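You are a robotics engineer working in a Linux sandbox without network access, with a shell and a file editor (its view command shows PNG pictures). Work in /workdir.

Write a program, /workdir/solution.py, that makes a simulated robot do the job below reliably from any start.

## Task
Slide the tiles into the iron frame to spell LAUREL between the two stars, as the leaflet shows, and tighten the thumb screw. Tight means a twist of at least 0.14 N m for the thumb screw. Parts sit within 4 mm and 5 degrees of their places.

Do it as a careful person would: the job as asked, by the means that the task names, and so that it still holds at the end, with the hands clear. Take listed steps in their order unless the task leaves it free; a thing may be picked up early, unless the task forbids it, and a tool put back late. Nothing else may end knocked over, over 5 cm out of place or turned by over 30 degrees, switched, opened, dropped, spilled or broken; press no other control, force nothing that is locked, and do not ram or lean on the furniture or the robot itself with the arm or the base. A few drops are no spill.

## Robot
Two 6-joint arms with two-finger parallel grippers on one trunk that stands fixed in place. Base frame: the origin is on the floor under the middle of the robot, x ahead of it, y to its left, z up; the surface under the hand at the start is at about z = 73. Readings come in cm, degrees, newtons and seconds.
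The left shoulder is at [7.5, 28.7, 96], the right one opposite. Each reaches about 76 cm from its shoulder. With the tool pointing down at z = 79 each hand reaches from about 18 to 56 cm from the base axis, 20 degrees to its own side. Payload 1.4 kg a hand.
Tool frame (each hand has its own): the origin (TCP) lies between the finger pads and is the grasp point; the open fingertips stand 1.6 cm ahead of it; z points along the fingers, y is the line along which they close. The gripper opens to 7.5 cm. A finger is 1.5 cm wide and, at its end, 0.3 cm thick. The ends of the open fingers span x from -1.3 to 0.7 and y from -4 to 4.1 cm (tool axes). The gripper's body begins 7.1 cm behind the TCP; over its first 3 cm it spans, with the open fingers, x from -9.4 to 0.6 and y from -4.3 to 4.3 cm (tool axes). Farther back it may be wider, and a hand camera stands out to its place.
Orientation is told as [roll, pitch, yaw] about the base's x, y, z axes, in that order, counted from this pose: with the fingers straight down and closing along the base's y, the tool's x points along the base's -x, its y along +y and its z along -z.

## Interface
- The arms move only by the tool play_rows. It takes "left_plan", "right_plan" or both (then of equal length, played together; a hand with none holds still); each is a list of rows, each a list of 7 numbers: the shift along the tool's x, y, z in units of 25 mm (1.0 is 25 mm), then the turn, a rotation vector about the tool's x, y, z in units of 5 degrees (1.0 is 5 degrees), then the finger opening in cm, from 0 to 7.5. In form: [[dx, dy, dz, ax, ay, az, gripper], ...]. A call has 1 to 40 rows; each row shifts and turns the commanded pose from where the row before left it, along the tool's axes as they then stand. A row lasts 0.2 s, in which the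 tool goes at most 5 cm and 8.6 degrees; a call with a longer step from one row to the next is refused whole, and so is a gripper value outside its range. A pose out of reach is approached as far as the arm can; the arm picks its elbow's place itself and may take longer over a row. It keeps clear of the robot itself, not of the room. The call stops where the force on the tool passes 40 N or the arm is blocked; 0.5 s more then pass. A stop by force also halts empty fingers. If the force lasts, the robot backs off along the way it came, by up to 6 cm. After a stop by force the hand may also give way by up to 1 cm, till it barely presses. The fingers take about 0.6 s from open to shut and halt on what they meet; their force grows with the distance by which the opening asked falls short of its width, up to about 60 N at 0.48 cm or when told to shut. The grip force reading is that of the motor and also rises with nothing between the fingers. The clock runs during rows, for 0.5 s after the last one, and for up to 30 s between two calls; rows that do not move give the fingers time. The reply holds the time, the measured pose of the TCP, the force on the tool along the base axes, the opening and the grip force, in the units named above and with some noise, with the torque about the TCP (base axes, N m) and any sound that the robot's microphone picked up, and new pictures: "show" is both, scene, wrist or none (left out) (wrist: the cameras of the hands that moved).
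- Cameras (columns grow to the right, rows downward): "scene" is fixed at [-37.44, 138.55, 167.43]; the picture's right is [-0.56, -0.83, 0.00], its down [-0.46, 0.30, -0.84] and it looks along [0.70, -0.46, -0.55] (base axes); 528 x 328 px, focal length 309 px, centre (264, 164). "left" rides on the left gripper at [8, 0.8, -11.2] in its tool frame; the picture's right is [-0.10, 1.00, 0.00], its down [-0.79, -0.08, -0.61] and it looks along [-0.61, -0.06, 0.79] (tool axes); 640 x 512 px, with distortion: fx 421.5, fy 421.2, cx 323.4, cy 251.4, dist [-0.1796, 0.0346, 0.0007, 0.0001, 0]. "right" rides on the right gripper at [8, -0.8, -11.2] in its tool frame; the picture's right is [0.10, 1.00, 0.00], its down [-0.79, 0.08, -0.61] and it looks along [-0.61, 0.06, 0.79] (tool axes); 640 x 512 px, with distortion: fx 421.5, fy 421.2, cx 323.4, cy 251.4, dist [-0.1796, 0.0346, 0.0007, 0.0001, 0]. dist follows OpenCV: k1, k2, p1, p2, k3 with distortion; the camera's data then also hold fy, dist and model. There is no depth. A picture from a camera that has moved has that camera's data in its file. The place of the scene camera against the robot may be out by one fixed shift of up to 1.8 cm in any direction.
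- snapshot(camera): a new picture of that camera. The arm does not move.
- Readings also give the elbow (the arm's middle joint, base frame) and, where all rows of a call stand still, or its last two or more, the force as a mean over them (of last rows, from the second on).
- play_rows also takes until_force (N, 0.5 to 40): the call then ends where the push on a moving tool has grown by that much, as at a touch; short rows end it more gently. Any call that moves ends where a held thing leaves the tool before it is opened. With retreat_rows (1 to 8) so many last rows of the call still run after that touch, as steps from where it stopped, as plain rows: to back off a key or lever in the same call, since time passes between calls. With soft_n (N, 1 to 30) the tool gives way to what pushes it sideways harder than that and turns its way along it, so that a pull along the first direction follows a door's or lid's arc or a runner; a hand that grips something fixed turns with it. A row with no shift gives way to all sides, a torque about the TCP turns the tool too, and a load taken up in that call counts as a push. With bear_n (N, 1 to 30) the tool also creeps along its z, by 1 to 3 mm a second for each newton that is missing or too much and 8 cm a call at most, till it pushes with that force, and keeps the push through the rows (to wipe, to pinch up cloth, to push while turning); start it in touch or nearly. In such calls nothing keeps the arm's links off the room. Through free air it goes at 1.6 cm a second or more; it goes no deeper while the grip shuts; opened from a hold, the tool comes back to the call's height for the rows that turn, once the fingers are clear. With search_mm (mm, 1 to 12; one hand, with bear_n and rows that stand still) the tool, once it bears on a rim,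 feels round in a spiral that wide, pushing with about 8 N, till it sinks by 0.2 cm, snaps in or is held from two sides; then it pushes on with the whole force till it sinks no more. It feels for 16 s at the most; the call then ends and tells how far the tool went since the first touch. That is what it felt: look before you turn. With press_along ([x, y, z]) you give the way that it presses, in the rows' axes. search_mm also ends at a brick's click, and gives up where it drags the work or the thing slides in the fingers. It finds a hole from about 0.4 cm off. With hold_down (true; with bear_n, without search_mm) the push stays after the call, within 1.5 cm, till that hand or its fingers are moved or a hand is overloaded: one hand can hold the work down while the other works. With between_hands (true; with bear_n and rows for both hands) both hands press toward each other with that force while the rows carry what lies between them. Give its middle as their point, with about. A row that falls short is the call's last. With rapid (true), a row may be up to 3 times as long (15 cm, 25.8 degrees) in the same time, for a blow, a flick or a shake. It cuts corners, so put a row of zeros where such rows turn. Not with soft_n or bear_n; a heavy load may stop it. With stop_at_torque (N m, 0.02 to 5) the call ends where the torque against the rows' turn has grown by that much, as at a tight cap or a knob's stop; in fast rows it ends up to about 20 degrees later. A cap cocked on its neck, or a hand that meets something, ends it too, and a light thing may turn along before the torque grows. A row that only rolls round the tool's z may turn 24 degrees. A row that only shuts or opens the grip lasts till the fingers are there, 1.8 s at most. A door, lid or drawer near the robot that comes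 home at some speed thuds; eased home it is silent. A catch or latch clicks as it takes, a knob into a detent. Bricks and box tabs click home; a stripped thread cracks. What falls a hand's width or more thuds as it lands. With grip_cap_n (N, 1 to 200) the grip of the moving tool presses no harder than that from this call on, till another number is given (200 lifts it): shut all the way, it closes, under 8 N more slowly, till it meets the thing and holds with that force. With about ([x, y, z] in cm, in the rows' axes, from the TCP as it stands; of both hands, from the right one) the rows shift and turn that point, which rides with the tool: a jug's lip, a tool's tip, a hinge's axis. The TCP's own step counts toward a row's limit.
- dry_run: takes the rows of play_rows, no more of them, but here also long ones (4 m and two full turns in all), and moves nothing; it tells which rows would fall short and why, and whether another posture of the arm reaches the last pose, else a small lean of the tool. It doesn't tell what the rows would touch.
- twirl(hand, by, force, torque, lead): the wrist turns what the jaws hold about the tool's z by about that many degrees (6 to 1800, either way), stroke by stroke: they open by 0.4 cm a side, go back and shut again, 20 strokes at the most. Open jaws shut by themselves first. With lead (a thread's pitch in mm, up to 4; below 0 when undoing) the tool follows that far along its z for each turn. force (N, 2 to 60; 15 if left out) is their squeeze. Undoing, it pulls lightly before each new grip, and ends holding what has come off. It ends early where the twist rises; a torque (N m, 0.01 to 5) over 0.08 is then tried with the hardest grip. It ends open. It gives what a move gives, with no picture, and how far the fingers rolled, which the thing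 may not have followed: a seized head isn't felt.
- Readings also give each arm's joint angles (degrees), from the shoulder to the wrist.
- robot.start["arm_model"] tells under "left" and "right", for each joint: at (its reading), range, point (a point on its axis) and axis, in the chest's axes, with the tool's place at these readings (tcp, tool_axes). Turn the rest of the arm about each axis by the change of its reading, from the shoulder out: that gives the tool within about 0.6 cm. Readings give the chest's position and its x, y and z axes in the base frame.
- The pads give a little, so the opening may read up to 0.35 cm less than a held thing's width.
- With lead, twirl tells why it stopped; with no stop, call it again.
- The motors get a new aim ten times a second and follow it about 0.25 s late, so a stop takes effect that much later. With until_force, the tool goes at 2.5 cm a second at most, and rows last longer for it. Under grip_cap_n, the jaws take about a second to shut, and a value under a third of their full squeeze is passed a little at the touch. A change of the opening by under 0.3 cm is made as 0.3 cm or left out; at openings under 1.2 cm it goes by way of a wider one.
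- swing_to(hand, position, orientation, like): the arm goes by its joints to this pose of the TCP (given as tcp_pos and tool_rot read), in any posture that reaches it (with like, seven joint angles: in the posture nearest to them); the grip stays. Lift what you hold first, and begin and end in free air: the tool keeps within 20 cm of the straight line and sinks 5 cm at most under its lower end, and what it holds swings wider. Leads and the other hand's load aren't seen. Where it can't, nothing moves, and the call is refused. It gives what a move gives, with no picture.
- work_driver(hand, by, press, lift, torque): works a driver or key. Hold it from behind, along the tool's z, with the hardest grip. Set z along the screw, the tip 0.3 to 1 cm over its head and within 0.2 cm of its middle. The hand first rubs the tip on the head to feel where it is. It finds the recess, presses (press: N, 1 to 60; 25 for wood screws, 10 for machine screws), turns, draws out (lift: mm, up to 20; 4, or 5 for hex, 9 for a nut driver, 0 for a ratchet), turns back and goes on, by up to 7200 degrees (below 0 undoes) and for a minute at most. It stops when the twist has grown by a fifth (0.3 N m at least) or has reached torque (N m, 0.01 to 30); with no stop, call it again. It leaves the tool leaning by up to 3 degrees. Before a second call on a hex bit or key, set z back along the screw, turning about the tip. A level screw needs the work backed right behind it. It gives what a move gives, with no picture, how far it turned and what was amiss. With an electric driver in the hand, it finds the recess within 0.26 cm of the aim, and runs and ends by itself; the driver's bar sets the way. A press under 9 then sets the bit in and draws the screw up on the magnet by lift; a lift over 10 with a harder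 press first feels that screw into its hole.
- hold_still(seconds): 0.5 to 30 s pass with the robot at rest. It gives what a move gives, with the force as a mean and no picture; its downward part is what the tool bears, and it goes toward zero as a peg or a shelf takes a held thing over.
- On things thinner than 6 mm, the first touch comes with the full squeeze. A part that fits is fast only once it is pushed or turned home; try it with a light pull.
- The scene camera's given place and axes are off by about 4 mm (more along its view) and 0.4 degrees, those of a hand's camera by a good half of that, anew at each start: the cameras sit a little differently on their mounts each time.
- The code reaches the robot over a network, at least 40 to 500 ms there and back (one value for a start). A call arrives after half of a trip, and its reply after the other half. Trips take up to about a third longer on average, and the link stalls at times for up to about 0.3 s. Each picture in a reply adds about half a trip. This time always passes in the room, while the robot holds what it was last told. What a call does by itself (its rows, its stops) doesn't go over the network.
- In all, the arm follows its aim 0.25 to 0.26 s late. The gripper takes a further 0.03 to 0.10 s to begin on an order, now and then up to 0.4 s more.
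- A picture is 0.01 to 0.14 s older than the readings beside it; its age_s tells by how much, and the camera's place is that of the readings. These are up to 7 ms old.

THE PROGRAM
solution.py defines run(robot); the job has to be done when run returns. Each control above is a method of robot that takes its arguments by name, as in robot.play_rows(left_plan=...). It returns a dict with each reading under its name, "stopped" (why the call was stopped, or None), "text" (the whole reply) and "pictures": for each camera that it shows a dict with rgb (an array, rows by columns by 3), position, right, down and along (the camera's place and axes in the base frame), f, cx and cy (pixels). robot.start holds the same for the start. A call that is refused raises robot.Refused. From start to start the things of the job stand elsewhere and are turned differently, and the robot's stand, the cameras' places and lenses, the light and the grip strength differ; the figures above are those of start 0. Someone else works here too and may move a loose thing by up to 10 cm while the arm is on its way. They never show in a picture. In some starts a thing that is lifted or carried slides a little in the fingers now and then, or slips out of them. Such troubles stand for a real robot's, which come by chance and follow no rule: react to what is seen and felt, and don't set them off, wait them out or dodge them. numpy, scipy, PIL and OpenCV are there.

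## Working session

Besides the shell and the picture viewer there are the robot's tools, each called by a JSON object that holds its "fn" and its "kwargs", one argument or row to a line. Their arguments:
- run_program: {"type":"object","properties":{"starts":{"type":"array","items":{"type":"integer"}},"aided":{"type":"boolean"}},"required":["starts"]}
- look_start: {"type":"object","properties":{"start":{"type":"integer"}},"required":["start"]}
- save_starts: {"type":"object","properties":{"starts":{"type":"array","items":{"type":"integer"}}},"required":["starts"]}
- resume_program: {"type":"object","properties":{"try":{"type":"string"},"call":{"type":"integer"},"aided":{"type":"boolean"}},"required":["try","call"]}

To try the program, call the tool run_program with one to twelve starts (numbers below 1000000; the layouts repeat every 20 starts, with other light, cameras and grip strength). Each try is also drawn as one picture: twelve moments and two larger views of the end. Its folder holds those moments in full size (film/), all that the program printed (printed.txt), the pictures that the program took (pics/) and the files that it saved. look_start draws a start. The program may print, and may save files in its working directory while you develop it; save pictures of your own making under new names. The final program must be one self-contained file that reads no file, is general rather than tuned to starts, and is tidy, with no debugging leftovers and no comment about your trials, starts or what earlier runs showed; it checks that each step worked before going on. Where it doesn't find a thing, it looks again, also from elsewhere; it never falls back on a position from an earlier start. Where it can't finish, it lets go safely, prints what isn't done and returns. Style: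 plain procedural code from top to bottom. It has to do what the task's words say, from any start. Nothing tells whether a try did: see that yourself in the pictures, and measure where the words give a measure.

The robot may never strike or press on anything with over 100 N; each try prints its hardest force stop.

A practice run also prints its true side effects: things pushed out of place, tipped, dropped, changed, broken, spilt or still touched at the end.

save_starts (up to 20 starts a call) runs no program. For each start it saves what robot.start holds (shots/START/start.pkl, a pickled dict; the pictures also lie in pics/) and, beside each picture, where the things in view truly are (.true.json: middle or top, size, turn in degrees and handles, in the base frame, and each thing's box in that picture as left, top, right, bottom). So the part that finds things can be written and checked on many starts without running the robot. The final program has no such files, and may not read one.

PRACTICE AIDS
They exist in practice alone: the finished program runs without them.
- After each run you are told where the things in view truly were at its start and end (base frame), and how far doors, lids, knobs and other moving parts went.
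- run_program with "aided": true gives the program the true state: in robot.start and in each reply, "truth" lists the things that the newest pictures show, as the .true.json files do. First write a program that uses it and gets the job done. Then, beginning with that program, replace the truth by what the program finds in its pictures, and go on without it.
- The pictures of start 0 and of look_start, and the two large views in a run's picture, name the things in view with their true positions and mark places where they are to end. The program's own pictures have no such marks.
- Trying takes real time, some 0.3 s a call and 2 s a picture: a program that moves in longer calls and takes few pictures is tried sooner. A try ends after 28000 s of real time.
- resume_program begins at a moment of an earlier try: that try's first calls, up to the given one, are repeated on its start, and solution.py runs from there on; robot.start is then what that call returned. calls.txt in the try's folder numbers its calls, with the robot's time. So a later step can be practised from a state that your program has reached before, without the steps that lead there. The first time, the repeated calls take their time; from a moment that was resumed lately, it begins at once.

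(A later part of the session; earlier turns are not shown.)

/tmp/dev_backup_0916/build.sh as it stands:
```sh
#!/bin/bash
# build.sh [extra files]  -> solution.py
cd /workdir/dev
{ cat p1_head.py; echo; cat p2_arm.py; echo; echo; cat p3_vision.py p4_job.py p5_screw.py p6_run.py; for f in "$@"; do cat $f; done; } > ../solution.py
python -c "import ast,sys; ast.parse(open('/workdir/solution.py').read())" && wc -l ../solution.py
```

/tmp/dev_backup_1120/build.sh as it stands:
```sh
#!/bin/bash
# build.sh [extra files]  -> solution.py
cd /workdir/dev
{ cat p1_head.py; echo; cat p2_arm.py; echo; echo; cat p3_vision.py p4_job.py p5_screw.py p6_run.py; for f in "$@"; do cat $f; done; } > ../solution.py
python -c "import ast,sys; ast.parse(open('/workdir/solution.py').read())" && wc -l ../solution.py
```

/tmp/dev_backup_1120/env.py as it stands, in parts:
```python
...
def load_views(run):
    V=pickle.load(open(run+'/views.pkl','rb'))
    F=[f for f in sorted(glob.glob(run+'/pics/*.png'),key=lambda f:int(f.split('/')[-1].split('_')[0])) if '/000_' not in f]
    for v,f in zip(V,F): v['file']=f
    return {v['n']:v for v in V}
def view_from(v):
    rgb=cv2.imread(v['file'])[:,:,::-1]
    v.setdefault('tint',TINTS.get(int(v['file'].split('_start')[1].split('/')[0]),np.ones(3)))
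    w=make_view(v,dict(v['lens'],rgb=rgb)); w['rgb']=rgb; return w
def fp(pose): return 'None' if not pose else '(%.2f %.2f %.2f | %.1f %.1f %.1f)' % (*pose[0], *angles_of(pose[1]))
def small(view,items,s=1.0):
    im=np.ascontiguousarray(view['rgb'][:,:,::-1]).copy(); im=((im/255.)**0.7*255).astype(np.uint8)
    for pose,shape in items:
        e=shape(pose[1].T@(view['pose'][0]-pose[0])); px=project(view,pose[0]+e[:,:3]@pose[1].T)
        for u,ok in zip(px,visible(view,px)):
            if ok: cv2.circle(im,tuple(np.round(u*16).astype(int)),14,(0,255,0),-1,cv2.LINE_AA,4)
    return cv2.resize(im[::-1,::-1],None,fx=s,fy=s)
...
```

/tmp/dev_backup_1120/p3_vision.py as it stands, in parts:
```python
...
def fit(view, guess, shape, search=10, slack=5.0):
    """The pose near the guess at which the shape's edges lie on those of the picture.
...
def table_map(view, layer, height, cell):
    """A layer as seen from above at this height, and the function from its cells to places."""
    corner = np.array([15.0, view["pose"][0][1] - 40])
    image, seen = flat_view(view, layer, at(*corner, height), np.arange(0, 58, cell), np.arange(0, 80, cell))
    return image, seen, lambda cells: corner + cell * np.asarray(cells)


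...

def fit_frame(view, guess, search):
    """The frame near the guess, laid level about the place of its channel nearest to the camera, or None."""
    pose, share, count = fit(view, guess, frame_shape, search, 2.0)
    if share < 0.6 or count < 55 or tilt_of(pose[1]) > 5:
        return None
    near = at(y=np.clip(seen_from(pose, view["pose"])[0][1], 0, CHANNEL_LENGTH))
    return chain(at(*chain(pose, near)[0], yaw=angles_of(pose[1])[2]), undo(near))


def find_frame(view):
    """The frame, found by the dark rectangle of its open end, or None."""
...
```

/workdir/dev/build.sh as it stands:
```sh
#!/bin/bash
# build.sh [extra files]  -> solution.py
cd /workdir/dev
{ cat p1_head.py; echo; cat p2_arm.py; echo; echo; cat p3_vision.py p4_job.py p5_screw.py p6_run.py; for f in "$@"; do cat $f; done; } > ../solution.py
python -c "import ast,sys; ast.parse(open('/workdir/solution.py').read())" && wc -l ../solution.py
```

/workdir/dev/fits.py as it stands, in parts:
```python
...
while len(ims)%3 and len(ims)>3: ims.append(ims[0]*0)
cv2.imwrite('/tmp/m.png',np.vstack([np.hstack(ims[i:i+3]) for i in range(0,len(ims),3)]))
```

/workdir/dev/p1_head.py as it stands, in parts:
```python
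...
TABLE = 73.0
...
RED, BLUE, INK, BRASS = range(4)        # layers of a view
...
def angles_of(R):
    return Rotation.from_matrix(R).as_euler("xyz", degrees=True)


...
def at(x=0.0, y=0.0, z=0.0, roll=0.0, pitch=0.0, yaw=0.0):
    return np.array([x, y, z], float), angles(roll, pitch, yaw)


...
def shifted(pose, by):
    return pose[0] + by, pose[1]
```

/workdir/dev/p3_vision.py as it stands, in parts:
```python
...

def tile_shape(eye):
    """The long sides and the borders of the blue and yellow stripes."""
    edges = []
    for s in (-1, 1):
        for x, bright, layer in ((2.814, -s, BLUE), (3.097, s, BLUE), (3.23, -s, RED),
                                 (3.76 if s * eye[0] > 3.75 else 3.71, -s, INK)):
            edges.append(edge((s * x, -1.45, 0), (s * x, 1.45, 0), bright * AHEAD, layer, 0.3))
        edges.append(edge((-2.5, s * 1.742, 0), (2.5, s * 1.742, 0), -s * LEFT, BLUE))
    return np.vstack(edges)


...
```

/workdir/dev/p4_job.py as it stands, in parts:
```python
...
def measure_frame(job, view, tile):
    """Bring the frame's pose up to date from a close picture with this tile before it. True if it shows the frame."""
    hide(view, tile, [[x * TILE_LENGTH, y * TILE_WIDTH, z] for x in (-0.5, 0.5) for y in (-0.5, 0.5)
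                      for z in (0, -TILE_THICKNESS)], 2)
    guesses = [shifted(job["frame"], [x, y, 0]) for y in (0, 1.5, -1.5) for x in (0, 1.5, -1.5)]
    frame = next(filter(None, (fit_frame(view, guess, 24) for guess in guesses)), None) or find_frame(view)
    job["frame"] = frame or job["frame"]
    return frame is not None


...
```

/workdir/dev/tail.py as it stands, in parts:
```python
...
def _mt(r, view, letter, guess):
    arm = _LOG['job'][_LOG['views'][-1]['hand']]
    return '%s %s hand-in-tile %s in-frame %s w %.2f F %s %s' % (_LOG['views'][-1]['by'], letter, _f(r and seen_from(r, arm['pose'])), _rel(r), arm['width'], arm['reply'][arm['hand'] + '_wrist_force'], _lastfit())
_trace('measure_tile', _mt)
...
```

```bash
cd /workdir/dev && python - <<'EOF'
s = open('p3_vision.py').read()
s = s.replace('''def fit_frame(view, guess, search):
    """The frame near the guess, laid level about the place of its channel nearest to the camera, or None."""
    pose, share, count = fit(view, guess, frame_shape, search, 2.0)
''', '''def fit_frame(view, guess, search, offsets=(0,)):
    """The frame near the guess, laid level about the place of its channel nearest to the camera, or None."""
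    fits = [fit(view, shifted(guess, [x, y, 0]), frame_shape, search, 2.0) for x in offsets for y in offsets]
    pose, share, count = max(fits, key=lambda result: result[1] * result[2])
''')
open('p3_vision.py', 'w').write(s)
s = open('p4_job.py').read()
s = s.replace('''    guesses = [shifted(job["frame"], [x, y, 0]) for y in (0, 1.5, -1.5) for x in (0, 1.5, -1.5)]
    frame = next(filter(None, (fit_frame(view, guess, 24) for guess in guesses)), None) or find_frame(view)
''', '''    frame = fit_frame(view, job["frame"], 20, offsets=(0, -1.3, 1.3)) or find_frame(view)
''')
open('p4_job.py', 'w').write(s)
EOF
cat > /tmp/t.py <<'EOF'
exec(open('/workdir/dev/env.py').read())
rng=np.random.default_rng(0)
for amp in (2,0.1):
  errs=[]; fails=0; t=time.time()
  for run in ('034_start53','034_start43','034_start56','034_start52'):
    V=load_views('/workdir/runs/'+run)
    vs=[v for v in V.values() if v['by']=='seat_tile' and len(v['fits'])==2 and v['fits'][1][4][1]>0.7]
    for v in vs[::2]:
        w=view_from(v); tile=v['fits'][0][4][0]; true=v['fits'][1][4][0]
        true=at(*true[0],yaw=angles_of(true[1])[2])
        job=dict(frame=shifted(true,np.r_[rng.uniform(-amp,amp,2),rng.uniform(-amp/4,amp/4)]))
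        if measure_frame(job,w,tile): errs.append(np.r_[job['frame'][0]-true[0],angles_of(job['frame'][1])[2]-angles_of(true[1])[2]])
        else: fails+=1
  errs=np.array(errs); print(len(errs),fails,(time.time()-t)/len(errs)); print(np.sort(np.abs(errs),0)[[len(errs)//2,-5,-4,-3,-2,-1]])
EOF
python /tmp/t.py
```

```text
59 0 0.3261379710698532
[[0.   0.   0.01 0.03]
 [0.13 0.06 0.3  0.12]
 [0.16 0.06 0.34 0.15]
 [0.2  0.06 0.46 0.29]
 [0.23 0.06 0.54 0.41]
 [0.28 0.07 0.64 1.77]]
59 0 0.32953186762534964
[[0.   0.   0.01 0.02]
 [0.02 0.03 0.03 0.06]
 [0.02 0.04 0.03 0.07]
 [0.03 0.04 0.03 0.08]
 [0.04 0.04 0.04 0.1 ]
 [0.04 0.06 0.05 0.16]]
```

```bash
cd /workdir/dev && ./build.sh tail.py
```

```text
1441 ../solution.py
```

{"fn": "run_program", "kwargs": {
  "starts": [60,61,62,65,66,67,69,70,71,74,75,43],
  "aided": true
}}

```text
start 60: the program ran to its end; ended at 718 s after 410 calls; force stops 0; side effects: none; picture: runs/035_start60/film.png
truly, at the start (base frame, cm): star tile middle [56.1, 27.5, 75.6], turned -88.0 degrees; letter l tile middle [45.4, -15.5, 75.6], turned -93.0 degrees; letter a tile middle [56.1, -22.5, 75.6], turned -89.0 degrees; letter u tile middle [45.4, 34.5, 75.6], turned 88.0 degrees; letter r tile middle [56.1, -15.5, 75.6], turned -92.0 degrees; letter e tile middle [45.4, -22.5, 75.6], turned -87.0 degrees; letter l tile middle [56.1, 34.5, 75.6], turned 91.0 degrees; star tile middle [45.4, 27.5, 75.6], turned -91.0 degrees; thumb screw middle [64.4, -19.0, 76.1], turned -90.0 degrees
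truly, at the end (base frame, cm): star tile middle [46.9, 19.0, 75.5], turned -90.0 degrees; letter l tile middle [46.9, 15.5, 75.5], turned -90.0 degrees; letter a tile middle [46.9, 12.0, 75.5], turned -90.0 degrees; letter u tile middle [46.9, 8.5, 75.5], turned -90.0 degrees; letter r tile middle [46.9, 5.0, 75.5], turned -90.0 degrees; letter e tile middle [46.9, 1.5, 75.5], turned -90.0 degrees; letter l tile middle [46.9, -2.0, 75.5], turned -90.0 degrees; star tile middle [46.9, -5.5, 75.5], turned -90.0 degrees; thumb screw middle [46.9, -8.1, 75.8], turned -72.0 degrees; iron frame middle [46.9, 6.0, 75.3], turned -90.0 degrees; tile work board middle [55.4, 6.0, 74.2], turned -90.0 degrees
Done: the tiles are in the frame and the thumb screw is tight.

start 61: the program ran to its end; ended at 715 s after 413 calls; force stops 0; side effects: none; picture: runs/035_start61/film.png
truly, at the start (base frame, cm): star tile middle [56.1, 32.5, 75.6], turned -88.0 degrees; letter l tile middle [45.4, -10.5, 75.6], turned -93.0 degrees; letter a tile middle [56.1, -17.5, 75.6], turned -89.0 degrees; letter u tile middle [45.4, 39.5, 75.6], turned 88.0 degrees; letter r tile middle [56.1, -10.5, 75.6], turned -92.0 degrees; letter e tile middle [45.4, -17.5, 75.6], turned -87.0 degrees; letter l tile middle [56.1, 39.5, 75.6], turned 91.0 degrees; star tile middle [45.4, 32.5, 75.6], turned -91.0 degrees; iron frame middle [46.9, 11.0, 75.3], turned -90.0 degrees; tile work board middle [55.4, 11.0, 74.2], turned -90.0 degrees
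truly, at the end (base frame, cm): star tile middle [46.8, -0.7, 75.5], turned -90.0 degrees; letter l tile middle [46.9, 20.5, 75.5], turned -90.0 degrees; letter a tile middle [46.9, 17.0, 75.5], turned -90.0 degrees; letter u tile middle [46.8, 13.5, 75.5], turned -90.0 degrees; letter r tile middle [46.8, 10.0, 75.5], turned -90.0 degrees; letter e tile middle [46.8, 6.5, 75.5], turned -90.0 degrees; letter l tile middle [46.9, 2.9, 75.5], turned -90.0 degrees; star tile middle [46.9, 24.0, 75.5], turned -90.0 degrees; thumb screw middle [46.8, -3.1, 75.8], turned -67.0 degrees; iron frame middle [46.9, 11.0, 75.3], turned -90.0 degrees; tile work board middle [55.4, 11.0, 74.2], turned -90.0 degrees
Done: the tiles are in the frame and the thumb screw is tight.

start 62: the program ran to its end; ended at 702 s after 373 calls; force stops 0; side effects: none; picture: runs/035_start62/film.png
truly, at the start (base frame, cm): star tile middle [56.1, 27.5, 75.6], turned -88.0 degrees; letter l tile middle [45.4, -15.5, 75.6], turned -93.0 degrees; letter a tile middle [56.1, -22.5, 75.6], turned -89.0 degrees; letter u tile middle [45.4, 34.5, 75.6], turned 88.0 degrees; letter r tile middle [56.1, -15.5, 75.6], turned -92.0 degrees; letter e tile middle [45.4, -22.5, 75.6], turned -87.0 degrees; letter l tile middle [56.1, 34.5, 75.6], turned 91.0 degrees; star tile middle [45.4, 27.5, 75.6], turned -91.0 degrees
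truly, at the end (base frame, cm): star tile middle [46.9, 19.0, 75.5], turned -90.0 degrees; letter l tile middle [46.9, 15.5, 75.5], turned -90.0 degrees; letter a tile middle [46.9, 12.0, 75.5], turned -90.0 degrees; letter u tile middle [46.9, 8.5, 75.5], turned -90.0 degrees; letter r tile middle [46.9, 5.0, 75.5], turned -90.0 degrees; letter e tile middle [46.8, 1.5, 75.5], turned -90.0 degrees; letter l tile middle [46.8, -2.0, 75.5], turned -90.0 degrees; star tile middle [46.9, -5.7, 75.5], turned -90.0 degrees; thumb screw middle [46.9, -8.1, 75.8], turned -72.0 degrees; iron frame middle [46.9, 6.0, 75.3], turned -90.0 degrees; tile work board middle [55.4, 6.0, 74.2], turned -90.0 degrees
Done: the tiles are in the frame and the thumb screw is tight.

start 65: the program ran to its end; ended at 854 s after 408 calls; force stops 0; side effects: none; picture: runs/035_start65/film.png
truly, at the start (base frame, cm): star tile middle [56.1, 27.5, 75.6], turned -88.0 degrees; letter l tile middle [45.4, -15.5, 75.6], turned -93.0 degrees; letter a tile middle [56.1, -22.5, 75.6], turned -89.0 degrees; letter u tile middle [45.4, 34.5, 75.6], turned 88.0 degrees; letter r tile middle [56.1, -15.5, 75.6], turned -92.0 degrees; letter e tile middle [45.4, -22.5, 75.6], turned -87.0 degrees; letter l tile middle [56.1, 34.5, 75.6], turned 91.0 degrees; star tile middle [45.4, 27.5, 75.6], turned -91.0 degrees; thumb screw middle [64.4, -19.0, 76.1], turned -90.0 degrees; iron frame middle [46.9, 6.0, 75.3], turned -90.0 degrees; tile work board middle [55.4, 6.0, 74.2], turned -90.0 degrees
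truly, at the end (base frame, cm): star tile middle [47.0, 18.9, 75.5], turned -90.0 degrees; letter l tile middle [46.9, 15.4, 75.5], turned -90.0 degrees; letter a tile middle [46.9, 11.9, 75.5], turned -90.0 degrees; letter u tile middle [46.9, 8.4, 75.5], turned -90.0 degrees; letter r tile middle [46.8, 4.9, 75.5], turned -90.0 degrees; letter e tile middle [46.8, 1.4, 75.5], turned -90.0 degrees; letter l tile middle [46.8, -2.1, 75.5], turned -90.0 degrees; star tile middle [46.8, -5.6, 75.5], turned -90.0 degrees; thumb screw middle [46.8, -8.1, 75.8], turned -71.0 degrees; iron frame middle [46.9, 6.0, 75.3], turned -90.0 degrees; tile work board middle [55.4, 6.0, 74.2], turned -90.0 degrees
Done: the tiles are in the frame and the thumb screw is tight.

start 66: the program ran to its end; ended at 712 s after 397 calls; force stops 0; side effects: none; picture: runs/035_start66/film.png
truly, at the start (base frame, cm): star tile middle [56.1, 27.5, 75.6], turned -88.0 degrees; letter l tile middle [45.4, -15.5, 75.6], turned -93.0 degrees; letter a tile middle [56.1, -22.5, 75.6], turned -89.0 degrees; letter u tile middle [45.4, 34.5, 75.6], turned 88.0 degrees; letter r tile middle [56.1, -15.5, 75.6], turned -92.0 degrees; letter e tile middle [45.4, -22.5, 75.6], turned -87.0 degrees; letter l tile middle [56.1, 34.5, 75.6], turned 91.0 degrees; star tile middle [45.4, 27.5, 75.6], turned -91.0 degrees
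truly, at the end (base frame, cm): star tile middle [46.9, 19.0, 75.5], turned -90.0 degrees; letter l tile middle [46.9, 15.5, 75.5], turned -90.0 degrees; letter a tile middle [46.9, 12.0, 75.5], turned -90.0 degrees; letter u tile middle [46.9, 8.5, 75.5], turned -90.0 degrees; letter r tile middle [46.9, 5.0, 75.5], turned -90.0 degrees; letter e tile middle [46.9, 1.5, 75.5], turned -90.0 degrees; letter l tile middle [46.8, -2.0, 75.5], turned -90.0 degrees; star tile middle [46.8, -5.5, 75.5], turned -90.0 degrees; thumb screw middle [46.9, -8.1, 75.8], turned -70.0 degrees; iron frame middle [46.9, 6.0, 75.3], turned -90.0 degrees; tile work board middle [55.4, 6.0, 74.2], turned -90.0 degrees
Done: the tiles are in the frame and the thumb screw is tight.

start 67: the program ran to its end; ended at 1461 s after 646 calls; force stops 0; side effects: none; picture: runs/035_start67/film.png
truly, at the start (base frame, cm): star tile middle [56.1, 32.5, 75.6], turned -88.0 degrees; letter l tile middle [45.4, -10.5, 75.6], turned -93.0 degrees; letter a tile middle [56.1, -17.5, 75.6], turned -89.0 degrees; letter u tile middle [45.4, 39.5, 75.6], turned 88.0 degrees; letter r tile middle [56.1, -10.5, 75.6], turned -92.0 degrees; letter e tile middle [45.4, -17.5, 75.6], turned -87.0 degrees; letter l tile middle [56.1, 39.5, 75.6], turned 91.0 degrees; star tile middle [45.4, 32.5, 75.6], turned -91.0 degrees; thumb screw middle [64.4, -14.0, 76.1], turned -90.0 degrees; iron frame middle [46.9, 11.0, 75.3], turned -90.0 degrees; tile work board middle [55.4, 11.0, 74.2], turned -90.0 degrees
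truly, at the end (base frame, cm): star tile middle [46.8, -0.7, 75.5], turned -90.0 degrees; letter l tile middle [46.9, 20.5, 75.5], turned -90.0 degrees; letter a tile middle [46.8, 17.0, 75.5], turned -90.0 degrees; letter u tile middle [46.8, 13.5, 75.5], turned -90.0 degrees; letter r tile middle [46.8, 10.0, 75.5], turned -90.0 degrees; letter e tile middle [46.8, 6.5, 75.5], turned -90.0 degrees; letter l tile middle [46.8, 3.0, 75.5], turned -90.0 degrees; star tile middle [46.9, 24.0, 75.5], turned -90.0 degrees; thumb screw middle [46.8, -3.1, 75.8], turned 80.0 degrees; iron frame middle [46.8, 11.0, 75.3], turned -90.0 degrees; tile work board middle [55.4, 11.0, 74.2], turned -90.0 degrees
Done: the tiles are in the frame and the thumb screw is tight.

start 69: the program ran to its end; ended at 704 s after 398 calls; force stops 0; side effects: none; picture: runs/035_start69/film.png
truly, at the start (base frame, cm): star tile middle [56.1, 32.5, 75.6], turned -88.0 degrees; letter l tile middle [45.4, -10.5, 75.6], turned -93.0 degrees; letter a tile middle [56.1, -17.5, 75.6], turned -89.0 degrees; letter u tile middle [45.4, 39.5, 75.6], turned 88.0 degrees; letter r tile middle [56.1, -10.5, 75.6], turned -92.0 degrees; letter e tile middle [45.4, -17.5, 75.6], turned -87.0 degrees; letter l tile middle [56.1, 39.5, 75.6], turned 91.0 degrees; star tile middle [45.4, 32.5, 75.6], turned -91.0 degrees; thumb screw middle [64.4, -14.0, 76.1], turned -90.0 degrees
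truly, at the end (base frame, cm): star tile middle [46.8, -0.5, 75.5], turned -90.0 degrees; letter l tile middle [46.9, 20.5, 75.5], turned -90.0 degrees; letter a tile middle [46.9, 17.0, 75.5], turned -90.0 degrees; letter u tile middle [46.9, 13.5, 75.5], turned -90.0 degrees; letter r tile middle [46.9, 10.0, 75.5], turned -90.0 degrees; letter e tile middle [46.9, 6.5, 75.5], turned -90.0 degrees; letter l tile middle [46.9, 3.0, 75.5], turned -90.0 degrees; star tile middle [46.9, 24.0, 75.5], turned -90.0 degrees; thumb screw middle [46.9, -3.1, 75.8], turned -71.0 degrees; iron frame middle [46.9, 11.0, 75.3], turned -90.0 degrees; tile work board middle [55.4, 11.0, 74.2], turned -90.0 degrees
Done: the tiles are in the frame and the thumb screw is tight.

start 70: the program ran to its end; ended at 802 s after 451 calls; force stops 0; side effects: none; picture: runs/035_start70/film.png
truly, at the start (base frame, cm): star tile middle [56.1, 27.5, 75.6], turned -88.0 degrees; letter l tile middle [45.4, -15.5, 75.6], turned -93.0 degrees; letter a tile middle [56.1, -22.5, 75.6], turned -89.0 degrees; letter u tile middle [45.4, 34.5, 75.6], turned 88.0 degrees; letter r tile middle [56.1, -15.5, 75.6], turned -92.0 degrees; letter e tile middle [45.4, -22.5, 75.6], turned -87.0 degrees; letter l tile middle [56.1, 34.5, 75.6], turned 91.0 degrees; star tile middle [45.4, 27.5, 75.6], turned -91.0 degrees; iron frame middle [46.9, 6.0, 75.3], turned -90.0 degrees; tile work board middle [55.4, 6.0, 74.2], turned -90.0 degrees
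truly, at the end (base frame, cm): star tile middle [46.8, 19.0, 75.5], turned -90.0 degrees; letter l tile middle [46.9, 15.5, 75.5], turned -90.0 degrees; letter a tile middle [46.8, 12.0, 75.5], turned -90.0 degrees; letter u tile middle [46.8, 8.5, 75.5], turned -90.0 degrees; letter r tile middle [46.8, 5.0, 75.5], turned -90.0 degrees; letter e tile middle [46.8, 1.5, 75.5], turned -90.0 degrees; letter l tile middle [46.8, -2.0, 75.5], turned -90.0 degrees; star tile middle [46.8, -5.7, 75.5], turned -89.0 degrees; thumb screw middle [46.8, -8.1, 75.8], turned -70.0 degrees; iron frame middle [46.8, 6.0, 75.3], turned -90.0 degrees; tile work board middle [55.4, 6.0, 74.2], turned -90.0 degrees
Done: the tiles are in the frame and the thumb screw is tight.

start 71: the program ran to its end; ended at 266 s after 128 calls; force stops 0; side effects: none; picture: runs/035_start71/film.png
truly, at the start (base frame, cm): letter l tile middle [45.4, -15.5, 75.6], turned -93.0 degrees; letter a tile middle [56.1, -22.5, 75.6], turned -89.0 degrees; letter u tile middle [45.4, 34.5, 75.6], turned 88.0 degrees; letter r tile middle [56.1, -15.5, 75.6], turned -92.0 degrees; letter e tile middle [45.4, -22.5, 75.6], turned -87.0 degrees; letter l tile middle [56.1, 34.5, 75.6], turned 91.0 degrees; star tile middle [45.4, 27.5, 75.6], turned -91.0 degrees; thumb screw middle [64.4, -19.0, 76.1], turned -90.0 degrees; iron frame middle [46.9, 6.0, 75.3], turned -90.0 degrees; tile work board middle [55.4, 6.0, 74.2], turned -90.0 degrees
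truly, at the end (base frame, cm): star tile middle [46.9, 18.9, 75.5], turned -90.0 degrees; letter l tile middle [46.9, 15.4, 75.5], turned -90.0 degrees; letter a tile middle [51.7, -15.9, 76.1], turned -92.0 degrees; letter u tile middle [45.4, 34.5, 75.6], turned 88.0 degrees; letter r tile middle [56.1, -15.5, 75.6], turned -92.0 degrees; letter e tile middle [45.4, -22.5, 75.6], turned -87.0 degrees; letter l tile middle [56.1, 34.5, 75.6], turned 91.0 degrees; star tile middle [45.4, 27.5, 75.6], turned -91.0 degrees; thumb screw middle [64.4, -19.0, 76.1], turned -90.0 degrees; iron frame middle [46.9, 6.0, 75.3], turned -90.0 degrees; tile work board middle [55.4, 6.0, 74.2], turned -90.0 degrees
Not done: the A tile is nowhere to be seen. 2 of 8 tiles are in, and the thumb screw is not tight.

start 74: the program ran to its end; ended at 781 s after 388 calls; force stops 0; side effects: none; picture: runs/035_start74/film.png
truly, at the start (base frame, cm): star tile middle [56.1, 27.5, 75.6], turned -88.0 degrees; letter l tile middle [45.4, -15.5, 75.6], turned -93.0 degrees; letter a tile middle [56.1, -22.5, 75.6], turned -89.0 degrees; letter u tile middle [45.4, 34.5, 75.6], turned 88.0 degrees; letter r tile middle [56.1, -15.5, 75.6], turned -92.0 degrees; letter e tile middle [45.4, -22.5, 75.6], turned -87.0 degrees; letter l tile middle [56.1, 34.5, 75.6], turned 91.0 degrees; star tile middle [45.4, 27.5, 75.6], turned -91.0 degrees
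truly, at the end (base frame, cm): star tile middle [46.9, -5.5, 75.5], turned -90.0 degrees; letter l tile middle [46.9, 15.5, 75.5], turned -90.0 degrees; letter a tile middle [46.9, 12.0, 75.5], turned -90.0 degrees; letter u tile middle [46.9, 8.5, 75.5], turned -90.0 degrees; letter r tile middle [46.9, 5.0, 75.5], turned -90.0 degrees; letter e tile middle [46.9, 1.5, 75.5], turned -90.0 degrees; letter l tile middle [46.9, -2.0, 75.5], turned -90.0 degrees; star tile middle [46.9, 19.0, 75.5], turned -90.0 degrees; thumb screw middle [46.9, -8.1, 75.8], turned -68.0 degrees; iron frame middle [46.9, 6.0, 75.3], turned -90.0 degrees; tile work board middle [55.4, 6.0, 74.2], turned -90.0 degrees
Done: the tiles are in the frame and the thumb screw is tight.

start 75: the program ran to its end; ended at 787 s after 365 calls; force stops 0; side effects: none; picture: runs/035_start75/film.png
truly, at the start (base frame, cm): star tile middle [56.1, 22.5, 75.6], turned -88.0 degrees; letter l tile middle [45.4, -20.5, 75.6], turned -93.0 degrees; letter a tile middle [56.1, -27.5, 75.6], turned -89.0 degrees; letter u tile middle [45.4, 29.5, 75.6], turned 88.0 degrees; letter r tile middle [56.1, -20.5, 75.6], turned -92.0 degrees; letter e tile middle [45.4, -27.5, 75.6], turned -87.0 degrees; letter l tile middle [56.1, 29.5, 75.6], turned 91.0 degrees; star tile middle [45.4, 22.5, 75.6], turned -91.0 degrees
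truly, at the end (base frame, cm): star tile middle [46.9, 14.0, 75.5], turned -90.0 degrees; letter l tile middle [46.9, 10.5, 75.5], turned -90.0 degrees; letter a tile middle [46.9, 7.0, 75.5], turned -90.0 degrees; letter u tile middle [46.9, 3.5, 75.5], turned -90.0 degrees; letter r tile middle [46.9, 0.0, 75.5], turned -90.0 degrees; letter e tile middle [46.9, -3.5, 75.5], turned -90.0 degrees; letter l tile middle [46.9, -7.0, 75.5], turned -90.0 degrees; star tile middle [46.8, -10.5, 75.5], turned -90.0 degrees; thumb screw middle [46.9, -13.1, 75.8], turned -73.0 degrees; iron frame middle [46.9, 1.0, 75.3], turned -90.0 degrees; tile work board middle [55.4, 1.0, 74.2], turned -90.0 degrees
Done: the tiles are in the frame and the thumb screw is tight.

start 43: the program ran to its end; ended at 763 s after 421 calls; force stops 0; side effects: none; picture: runs/035_start43/film.png
truly, at the start (base frame, cm): star tile middle [56.1, 27.5, 75.6], turned -88.0 degrees; letter l tile middle [45.4, -15.5, 75.6], turned -93.0 degrees; letter a tile middle [56.1, -22.5, 75.6], turned -89.0 degrees; letter u tile middle [45.4, 34.5, 75.6], turned 88.0 degrees; letter r tile middle [56.1, -15.5, 75.6], turned -92.0 degrees; letter e tile middle [45.4, -22.5, 75.6], turned -87.0 degrees; letter l tile middle [56.1, 34.5, 75.6], turned 91.0 degrees; star tile middle [45.4, 27.5, 75.6], turned -91.0 degrees; thumb screw middle [64.4, -19.0, 76.1], turned -90.0 degrees; iron frame middle [46.9, 6.0, 75.3], turned -90.0 degrees; tile work board middle [55.4, 6.0, 74.2], turned -90.0 degrees
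truly, at the end (base frame, cm): star tile middle [46.9, 19.0, 75.5], turned -90.0 degrees; letter l tile middle [46.9, 15.5, 75.5], turned -90.0 degrees; letter a tile middle [46.9, 12.0, 75.5], turned -90.0 degrees; letter u tile middle [46.9, 8.5, 75.5], turned -90.0 degrees; letter r tile middle [46.9, 5.0, 75.5], turned -90.0 degrees; letter e tile middle [46.8, 1.5, 75.5], turned -90.0 degrees; letter l tile middle [46.8, -2.0, 75.5], turned -90.0 degrees; star tile middle [46.8, -5.7, 75.5], turned -90.0 degrees; thumb screw middle [46.8, -8.1, 75.8], turned -72.0 degrees; iron frame middle [46.9, 6.0, 75.3], turned -90.0 degrees; tile work board middle [55.4, 6.0, 74.2], turned -90.0 degrees
Done: the tiles are in the frame and the thumb screw is tight.
```

```bash
cd /workdir; awk -F'[][ ]' '$2>=84' runs/035_start71/log.txt | sed -E 's/hand-in-tile/H/; s/in-frame/F/; s/bend \[[^]]*\]//' | cut -c1-230; ls runs/035_start71/pics | tail -20
```

```text
[85 178s] measure_tile pick_tile A H (-0.68 0.02 -0.49 | -0.2 -22.3 0.0) F (8.45 -13.40 0.73 | -0.0 -0.3 0.9) w 5.50 F [-0.5, 0.2, 0.8] t:0.98/128
[88 183s] measure_tile pick_tile A H (-0.68 -0.02 -0.52 | -0.6 -22.4 0.9) F (8.32 -13.31 2.67 | 0.3 0.5 0.3) w 3.40 F [-0.4, -0.3, -0.9] t:0.96/90
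[89 187s] REPLY play_rows stopped in row 10 (right hand): the held thing left the tool; the commanded pose is now the measured one 
[90 188s] LOST A w 0.0
[94 194s] find_screw [ 66.04 -18.42  76.36] tilt 3 head -20  t:0.98/127 s:0.88/72 T[64.4, -19.0, 76.1] t0 y-90.0
[94 194s] scan right  tiles *(45.4 26.9 75.6 -2) U(45.6 33.9 75.5 176) R(56.5 -15.1 76.7 0) E(46.5 -22.5 76.3 5) frame (47.50 -9.23 75.31 | 0.0 0.0 1.9) screw [ 66.15 -18.44  76.  ]
[96 197s] find_screw [ 69.07 -19.03  74.22] tilt 92 head 168  t:0.99/129 s:0.90/45 T[64.4, -19.0, 76.1] t0 y-90.0
[96 197s] scan right  tiles *(45.4 26.9 75.6 -2) U(45.6 33.9 75.5 176) R(56.5 -15.1 76.7 0) E(46.7 -22.7 76.3 5) frame (47.89 -9.33 75.02 | 0.0 0.0 2.7) screw [ 66.75 -18.21  76.  ]
[98 201s] find_screw [ 66.03 -17.92  76.03] tilt 1 head 177  t:0.98/128 s:0.89/74 T[64.4, -19.0, 76.1] t0 y-90.0
[98 201s] scan right  tiles *(45.4 26.9 75.6 -2) U(45.6 33.9 75.5 176) R(56.5 -15.1 76.7 0) E(46.0 -22.3 76.3 5) frame (47.09 -8.97 75.51 | 0.0 0.0 2.1) screw [ 65.85 -18.01  76.  ]
[100 205s] find_screw [ 66.49 -19.37  76.19] tilt 1 head 135  s:0.94/76 T[64.4, -19.0, 76.1] t0 y-90.0
[100 205s] scan right  tiles *(45.4 26.9 75.6 -2) U(45.6 33.9 75.5 176) R(56.5 -15.1 76.7 0) E(46.0 -22.3 76.3 5) frame (47.09 -8.97 75.51 | 0.0 0.0 2.1) screw [ 66.45 -19.34  76.  ]
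[102 209s] find_screw [ 72.89 -19.63  72.86] tilt 89 head -14  s:0.84/54 T[64.4, -19.0, 76.1] t0 y-90.0
[102 209s] scan right  tiles *(45.4 26.9 75.6 -2) U(45.6 33.9 75.5 176) R(56.5 -15.1 76.7 0) E(46.0 -22.3 76.3 5) frame (48.09 -9.33 75.14 | 0.0 0.0 2.9) screw [ 67.2  -18.38  76.  ]
[104 215s] find_screw [ 65.03 -18.12  76.82] tilt 2 head -55  s:0.93/69 T[64.4, -19.0, 76.1] t0 y-90.0
[104 215s] scan right  tiles *(45.4 26.9 75.6 -2) U(45.6 33.9 75.5 176) R(56.5 -15.1 76.7 0) E(46.0 -22.3 76.3 5) frame (48.09 -9.33 75.14 | 0.0 0.0 2.9) screw [ 66.   -17.65  76.  ]
[107 222s] find_screw [ 64.21 -21.51  76.52] tilt 1 head -81  t:0.98/127 t:0.99/129 t:0.92/120 s:0.88/77 T[64.4, -19.0, 76.1] t0 y-90.0
[107 222s] scan left  tiles R(56.5 -15.1 76.7 0) E(46.0 -22.3 76.3 5) *(45.7 26.3 75.4 -3) U(45.9 33.2 75.3 177) L(56.5 32.9 75.4 179) frame (48.09 -9.33 75.14 | 0.0 0.0 2.9) screw [ 64.5  -21.74  76.  ]
[109 226s] find_screw [ 64.3  -20.34  76.81] tilt 3 head -53  s:0.87/77 T[64.4, -19.0, 76.1] t0 y-90.0
[109 226s] scan left  tiles R(56.5 -15.1 76.7 0) E(46.0 -22.3 76.3 5) *(45.7 26.3 75.4 -3) U(45.9 33.2 75.3 177) L(56.5 32.9 75.4 179) frame (48.09 -9.33 75.14 | 0.0 0.0 2.9) screw [ 64.95 -20.93  76.  ]
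[112 233s] find_screw [ 66.45 -16.42  76.03] tilt 2 head 25  s:0.79/72 T[64.4, -19.0, 76.1] t0 y-90.0
[112 233s] scan right  tiles R(56.5 -15.1 76.7 0) E(46.0 -22.3 76.3 5) *(45.7 26.3 75.4 -3) U(45.9 33.2 75.3 177) L(56.5 32.9 75.4 179) frame (48.09 -9.33 75.14 | 0.0 0.0 2.9) screw [ 66.  -16.5  76. ]
[115 239s] find_screw None  t:0.92/120 t:0.89/116 s:0.35/36 T[64.4, -19.0, 76.1] t0 y-90.0
[115 239s] scan left  tiles R(56.5 -15.1 76.7 0) E(46.0 -22.3 76.3 5) *(45.7 26.3 75.4 -3) L(56.5 32.9 75.4 179) U(45.7 32.4 75.0 177) E(44.0 -24.1 77.0 1) frame (48.09 -9.33 75.14 | 0.0 0.0 2.9) screw [ 66.  -16.5  76. ]
[118 245s] scan right  tiles R(56.5 -15.1 76.7 0) *(45.7 26.3 75.4 -3) L(56.5 32.9 75.4 179) U(45.7 32.4 75.0 177) E(44.0 -24.1 77.0 1) E(45.5 -21.1 77.1 5) frame (48.09 -9.33 75.14 | 0.0 0.0 2.9) screw [ 66.  -16.5  76. ]
[121 251s] find_screw None  t:0.96/125 t:0.99/129 s:0.93/14 T[64.4, -19.0, 76.1] t0 y-90.0
[121 251s] scan left  tiles R(56.5 -15.1 76.7 0) L(56.5 32.9 75.4 179) E(44.0 -24.1 77.0 1) E(45.5 -21.1 77.1 5) *(45.4 26.9 75.7 -2) U(45.6 33.9 75.6 177) frame (48.09 -9.33 75.14 | 0.0 0.0 2.9) screw [ 66.  -16.5  76. ]
[123 255s] scan left  tiles R(56.5 -15.1 76.7 0) E(44.0 -24.1 77.0 1) E(45.5 -21.1 77.1 5) *(45.4 26.9 75.7 -2) U(45.6 33.9 75.6 177) L(56.1 34.3 75.8 180) frame (48.09 -9.33 75.14 | 0.0 0.0 2.9) screw [ 66.  -16.5  76. ]
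[125 259s] find_screw None  t:0.87/113 t:0.90/117 s:0.32/33 T[64.4, -19.0, 76.1] t0 y-90.0
[125 259s] scan left  tiles R(56.5 -15.1 76.7 0) E(44.0 -24.1 77.0 1) E(45.5 -21.1 77.1 5) L(56.1 34.3 75.8 180) *(45.1 26.8 75.6 -2) U(45.2 33.7 75.7 176) frame (48.09 -9.33 75.14 | 0.0 0.0 2.9) screw [ 66.  -16.5  76. ]
[127 263s] scan left  tiles R(56.5 -15.1 76.7 0) E(44.0 -24.1 77.0 1) E(45.5 -21.1 77.1 5) *(44.7 27.7 75.3 -2) U(44.8 34.7 75.6 177) L(55.4 34.5 75.5 180) frame (48.09 -9.33 75.14 | 0.0 0.0 2.9) screw [ 66.  -16.5  76. ]
[128 266s] END
130_right.json
130_right.png
134_left.json
134_left.png
136_left.json
136_left.png
140_right.json
140_right.png
143_left.json
143_left.png
147_right.json
147_right.png
150_left.json
150_left.png
152_left.json
152_left.png
155_left.json
155_left.png
157_left.json
157_left.png
```

```bash
cd /workdir && grep -E "spin|sink_tip|start_screw|fasten|tighten|wind_home|grip_screw w|REPLY" runs/035_start67/log.txt | awk -F'[][ ]' '$2>=280' | grep -v "spin -1" | sed -E 's/ F \[[^]]*\]//' | cut -c1-130
```

```text
[342 751s] grip_screw w 2.65 grip 50.1
[345 757s] REPLY play_rows stopped in row 9 (right hand): the held thing left the tool; the commanded pose is now the measured one
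[346 758s] start_screw -> False
[348 762s] fasten_screw -> False
[361 803s] grip_screw w 2.65 grip 49.9
[377 826s] sink_tip -> False
[379 830s] start_screw -> False
[389 854s] fasten_screw -> False
[392 866s] REPLY play_rows None right hand out of reach, approached as far as the arm can: row 19 (row 19: the arm would meet the 
[402 884s] grip_screw w 2.65 grip 46.9
[403 886s] REPLY play_rows stopped in row 6 (right hand): the held thing left the tool; the commanded pose is now the measured one
[407 892s] start_screw -> False
[409 897s] fasten_screw -> False
[424 935s] grip_screw w 2.65 grip 49.4
[431 955s] fasten_screw -> False
[435 974s] REPLY play_rows None right hand out of reach, approached as far as the arm can: row 18 (row 18: the arm would meet the 
[444 992s] grip_screw w 2.65 grip 46.9
[460 1014s] sink_tip -> False
[462 1018s] start_screw -> False
[472 1042s] fasten_screw -> False
[487 1079s] grip_screw w 2.65 grip 46.7
[490 1085s] REPLY play_rows stopped in row 10 (right hand): the held thing left the tool; the commanded pose is now the measured o
[491 1086s] start_screw -> False
[493 1090s] fasten_screw -> False
[511 1131s] grip_screw w 2.67 grip 49.3
[518 1151s] fasten_screw -> False
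[530 1192s] grip_screw w 2.67 grip 49.8
[536 1207s] fasten_screw -> False
[539 1218s] REPLY play_rows None right hand out of reach, approached as far as the arm can: row 18 (row 18: the arm would meet the
[549 1236s] grip_screw w 2.65 grip 46.0
[565 1257s] sink_tip -> True
[566 1263s] spin 90 True yaw -54 torque [0.22, -0.32, 0.03] T[46.9, -3.1, 76.2] t0 y-9.0
[567 1264s] start_screw -> True
[577 1287s] grip_screw w 2.65 grip 46.1
[578 1295s] spin 170 True yaw -46 torque [0.07, -0.1, 0.04] T[46.8, -3.1, 76.2] t0 y-178.0
[584 1307s] grip_screw w 2.65 grip 50.1
[585 1314s] spin 170 True yaw -46 torque [-0.17, 0.13, 0.05] T[46.8, -3.1, 76.1] t0 y14.0
[595 1330s] grip_screw w 2.65 grip 46.2
[596 1337s] spin 170 True yaw -47 torque [0.03, -0.04, 0.02] T[46.8, -3.1, 76.1] t0 y-156.0
[602 1350s] grip_screw w 2.65 grip 46.0
[603 1357s] spin 170 True yaw -47 torque [-0.09, 0.05, 0.07] T[46.8, -3.1, 76.0] t0 y35.0
[609 1369s] grip_screw w 2.67 grip 46.5
[610 1376s] spin 170 True yaw -46 torque [-0.15, 0.08, 0.01] T[46.8, -3.1, 76.0] t0 y-134.0
[616 1388s] grip_screw w 2.65 grip 46.0
[617 1395s] spin 170 True yaw -47 torque [-0.04, -0.01, 0.02] T[46.8, -3.1, 75.9] t0 y57.0
[621 1405s] grip_screw w 2.65 grip 46.3
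[622 1412s] spin 170 True yaw -47 torque [-0.02, -0.02, 0.05] T[46.8, -3.1, 75.9] t0 y-112.0
[626 1422s] grip_screw w 2.65 grip 49.7
[627 1430s] REPLY play_rows stopped in row 27 (right hand): the torque grew by the amount asked; the commanded pose is now the mea
[628 1432s] spin 170 False yaw -32 torque [0.08, -0.06, -0.04] T[46.8, -3.1, 75.8] t0 y94.0
[629 1433s] spin 2 True yaw -32 torque [0.14, -0.03, 0.19] T[46.8, -3.1, 75.8] t0 y94.0
[630 1434s] spin 2 True yaw -34 torque [0.03, 0.02, 0.17] T[46.8, -3.1, 75.8] t0 y92.0
[631 1436s] spin 2 True yaw -36 torque [-0.02, 0.06, 0.17] T[46.8, -3.1, 75.8] t0 y90.0
[632 1437s] spin 2 True yaw -38 torque [-0.07, 0.07, 0.2] T[46.8, -3.1, 75.8] t0 y89.0
[633 1438s] spin 2 True yaw -40 torque [0.18, -0.12, 0.25] T[46.8, -3.1, 75.8] t0 y87.0
[634 1440s] spin 2 True yaw -42 torque [0.1, 0.01, 0.27] T[46.8, -3.1, 75.8] t0 y85.0
[635 1441s] spin 2 True yaw -44 torque [0.17, -0.1, 0.23] T[46.8, -3.1, 75.8] t0 y83.0
[636 1443s] spin 2 True yaw -46 torque [0.05, -0.02, 0.21] T[46.8, -3.1, 75.8] t0 y81.0
[637 1444s] spin 2 True yaw -48 torque [0.02, -0.03, 0.27] T[46.8, -3.1, 75.8] t0 y80.0
[638 1446s] spin 2 True yaw -49 torque [0.07, -0.07, 0.3] T[46.8, -3.1, 75.8] t0 y80.0
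[639 1447s] spin 2 True yaw -52 torque [0.05, -0.07, 0.29] T[46.8, -3.1, 75.8] t0 y80.0
[640 1448s] spin 2 True yaw -54 torque [0.03, -0.02, 0.28] T[46.8, -3.1, 75.8] t0 y80.0
[641 1450s] spin 2 True yaw -56 torque [0.0, -0.06, 0.25] T[46.8, -3.1, 75.8] t0 y80.0
[642 1451s] spin 2 True yaw -57 torque [0.04, -0.06, 0.33] T[46.8, -3.1, 75.8] t0 y80.0
[643 1452s] spin 2 True yaw -59 torque [0.01, 0.0, 0.46] T[46.8, -3.1, 75.8] t0 y80.0
[643 1452s] wind_home -> 0.28500000000000003
[643 1452s] tighten_screw -> True
[645 1456s] fasten_screw -> True
```

```bash
cd /workdir && python - <<'EOF'
exec(open('/workdir/dev/env.py').read())
V=load_views('/workdir/runs/035_start71')
ims=[]
for n in (94,96,98,100,102,104):
    v=V[n]; w=view_from(v)
    im=small(w,[(f[4][0],globals()[f[0]]) for f in v['fits'] if f[0]=='tile_shape'],0.8)
    cv2.putText(im,str(n),(5,20),0,0.7,(0,255,255),2); ims.append(im)
    print(n,[(f[0][0],fp(f[4][0]),round(f[4][1],2),f[4][2]) for f in v['fits'] if f[0]=='tile_shape'])
cv2.imwrite('/tmp/m.png',np.vstack([np.hstack(ims[:3]),np.hstack(ims[3:])]))
EOF
```

```text
94 [('t', '(46.45 -22.53 76.31 | 0.2 0.4 5.2)', np.float64(0.98), np.int64(127))]
96 [('t', '(46.70 -22.67 76.27 | -0.7 0.0 5.2)', np.float64(0.99), np.int64(129))]
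98 [('t', '(46.03 -22.30 76.34 | 0.1 0.6 5.1)', np.float64(0.98), np.int64(128))]
100 []
102 []
104 []
```

View /tmp/m.png

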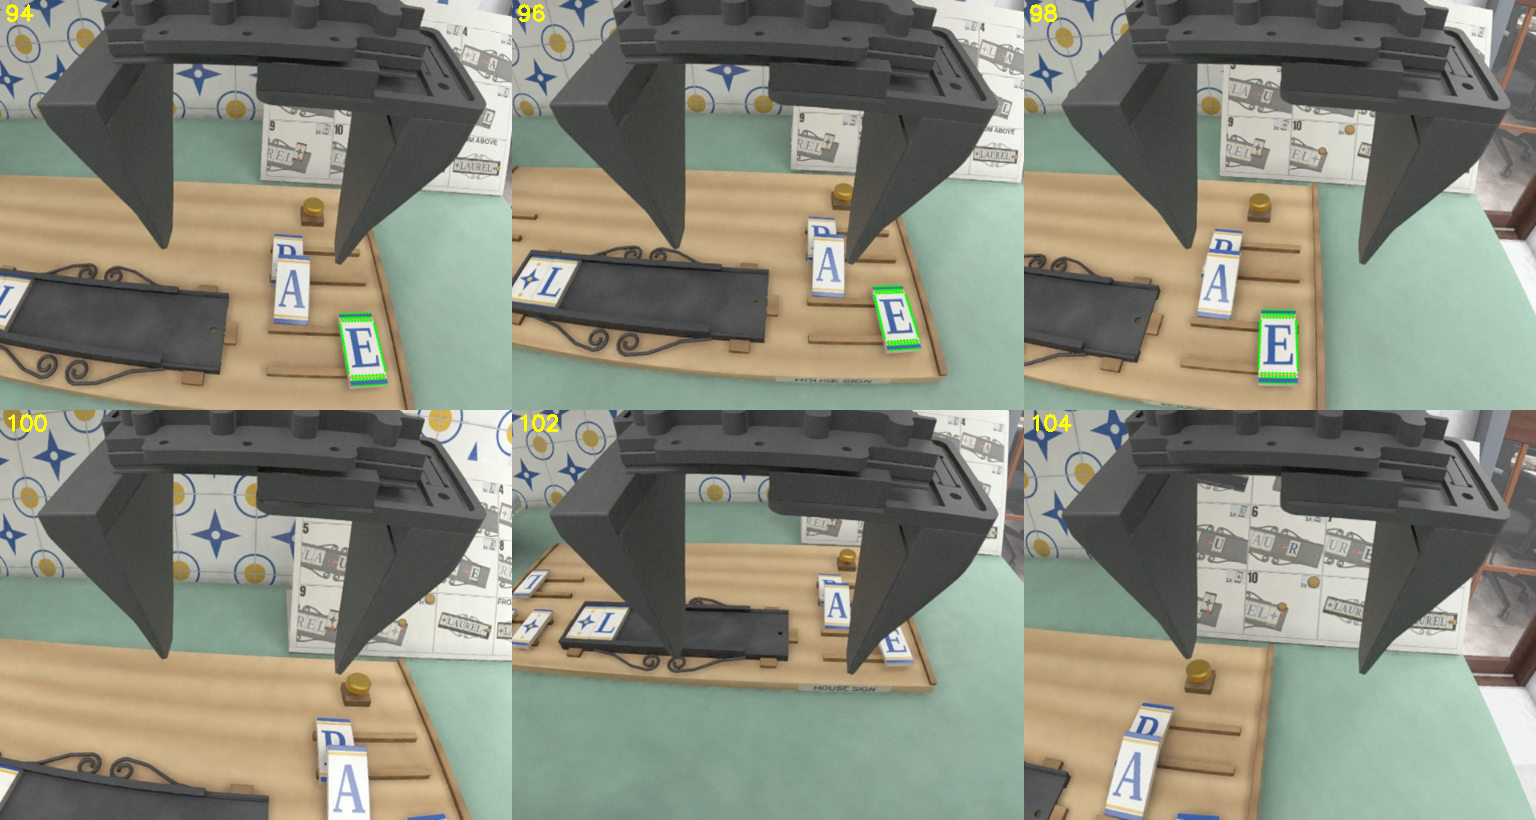

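```bash
cd /workdir && python - <<'EOF'
exec(open('/workdir/dev/env.py').read())
V=load_views('/workdir/runs/035_start71')
ims=[]
for n in (94,96,98,102,104):
    v=V[n]; w=view_from(v)
    ink, seen, place = table_map(w, INK, TABLE+3, 0.1)
    j0=int((-30-place([0,0])[1])/0.1)
    crop=(ink*seen)[230:490,j0:j0+220][::-1,::-1]
    im=cv2.applyColorMap(np.uint8(np.clip(crop*3,0,255)),cv2.COLORMAP_JET); im[crop>30]=np.uint8(im[crop>30]*0.5+127)
    ims.append(cv2.resize(im,None,fx=1.3,fy=1.3))
cv2.imwrite('/tmp/m.png',np.hstack(ims))
print(v['tint'])
EOF
```

```text
[1.   1.02 0.98]
```

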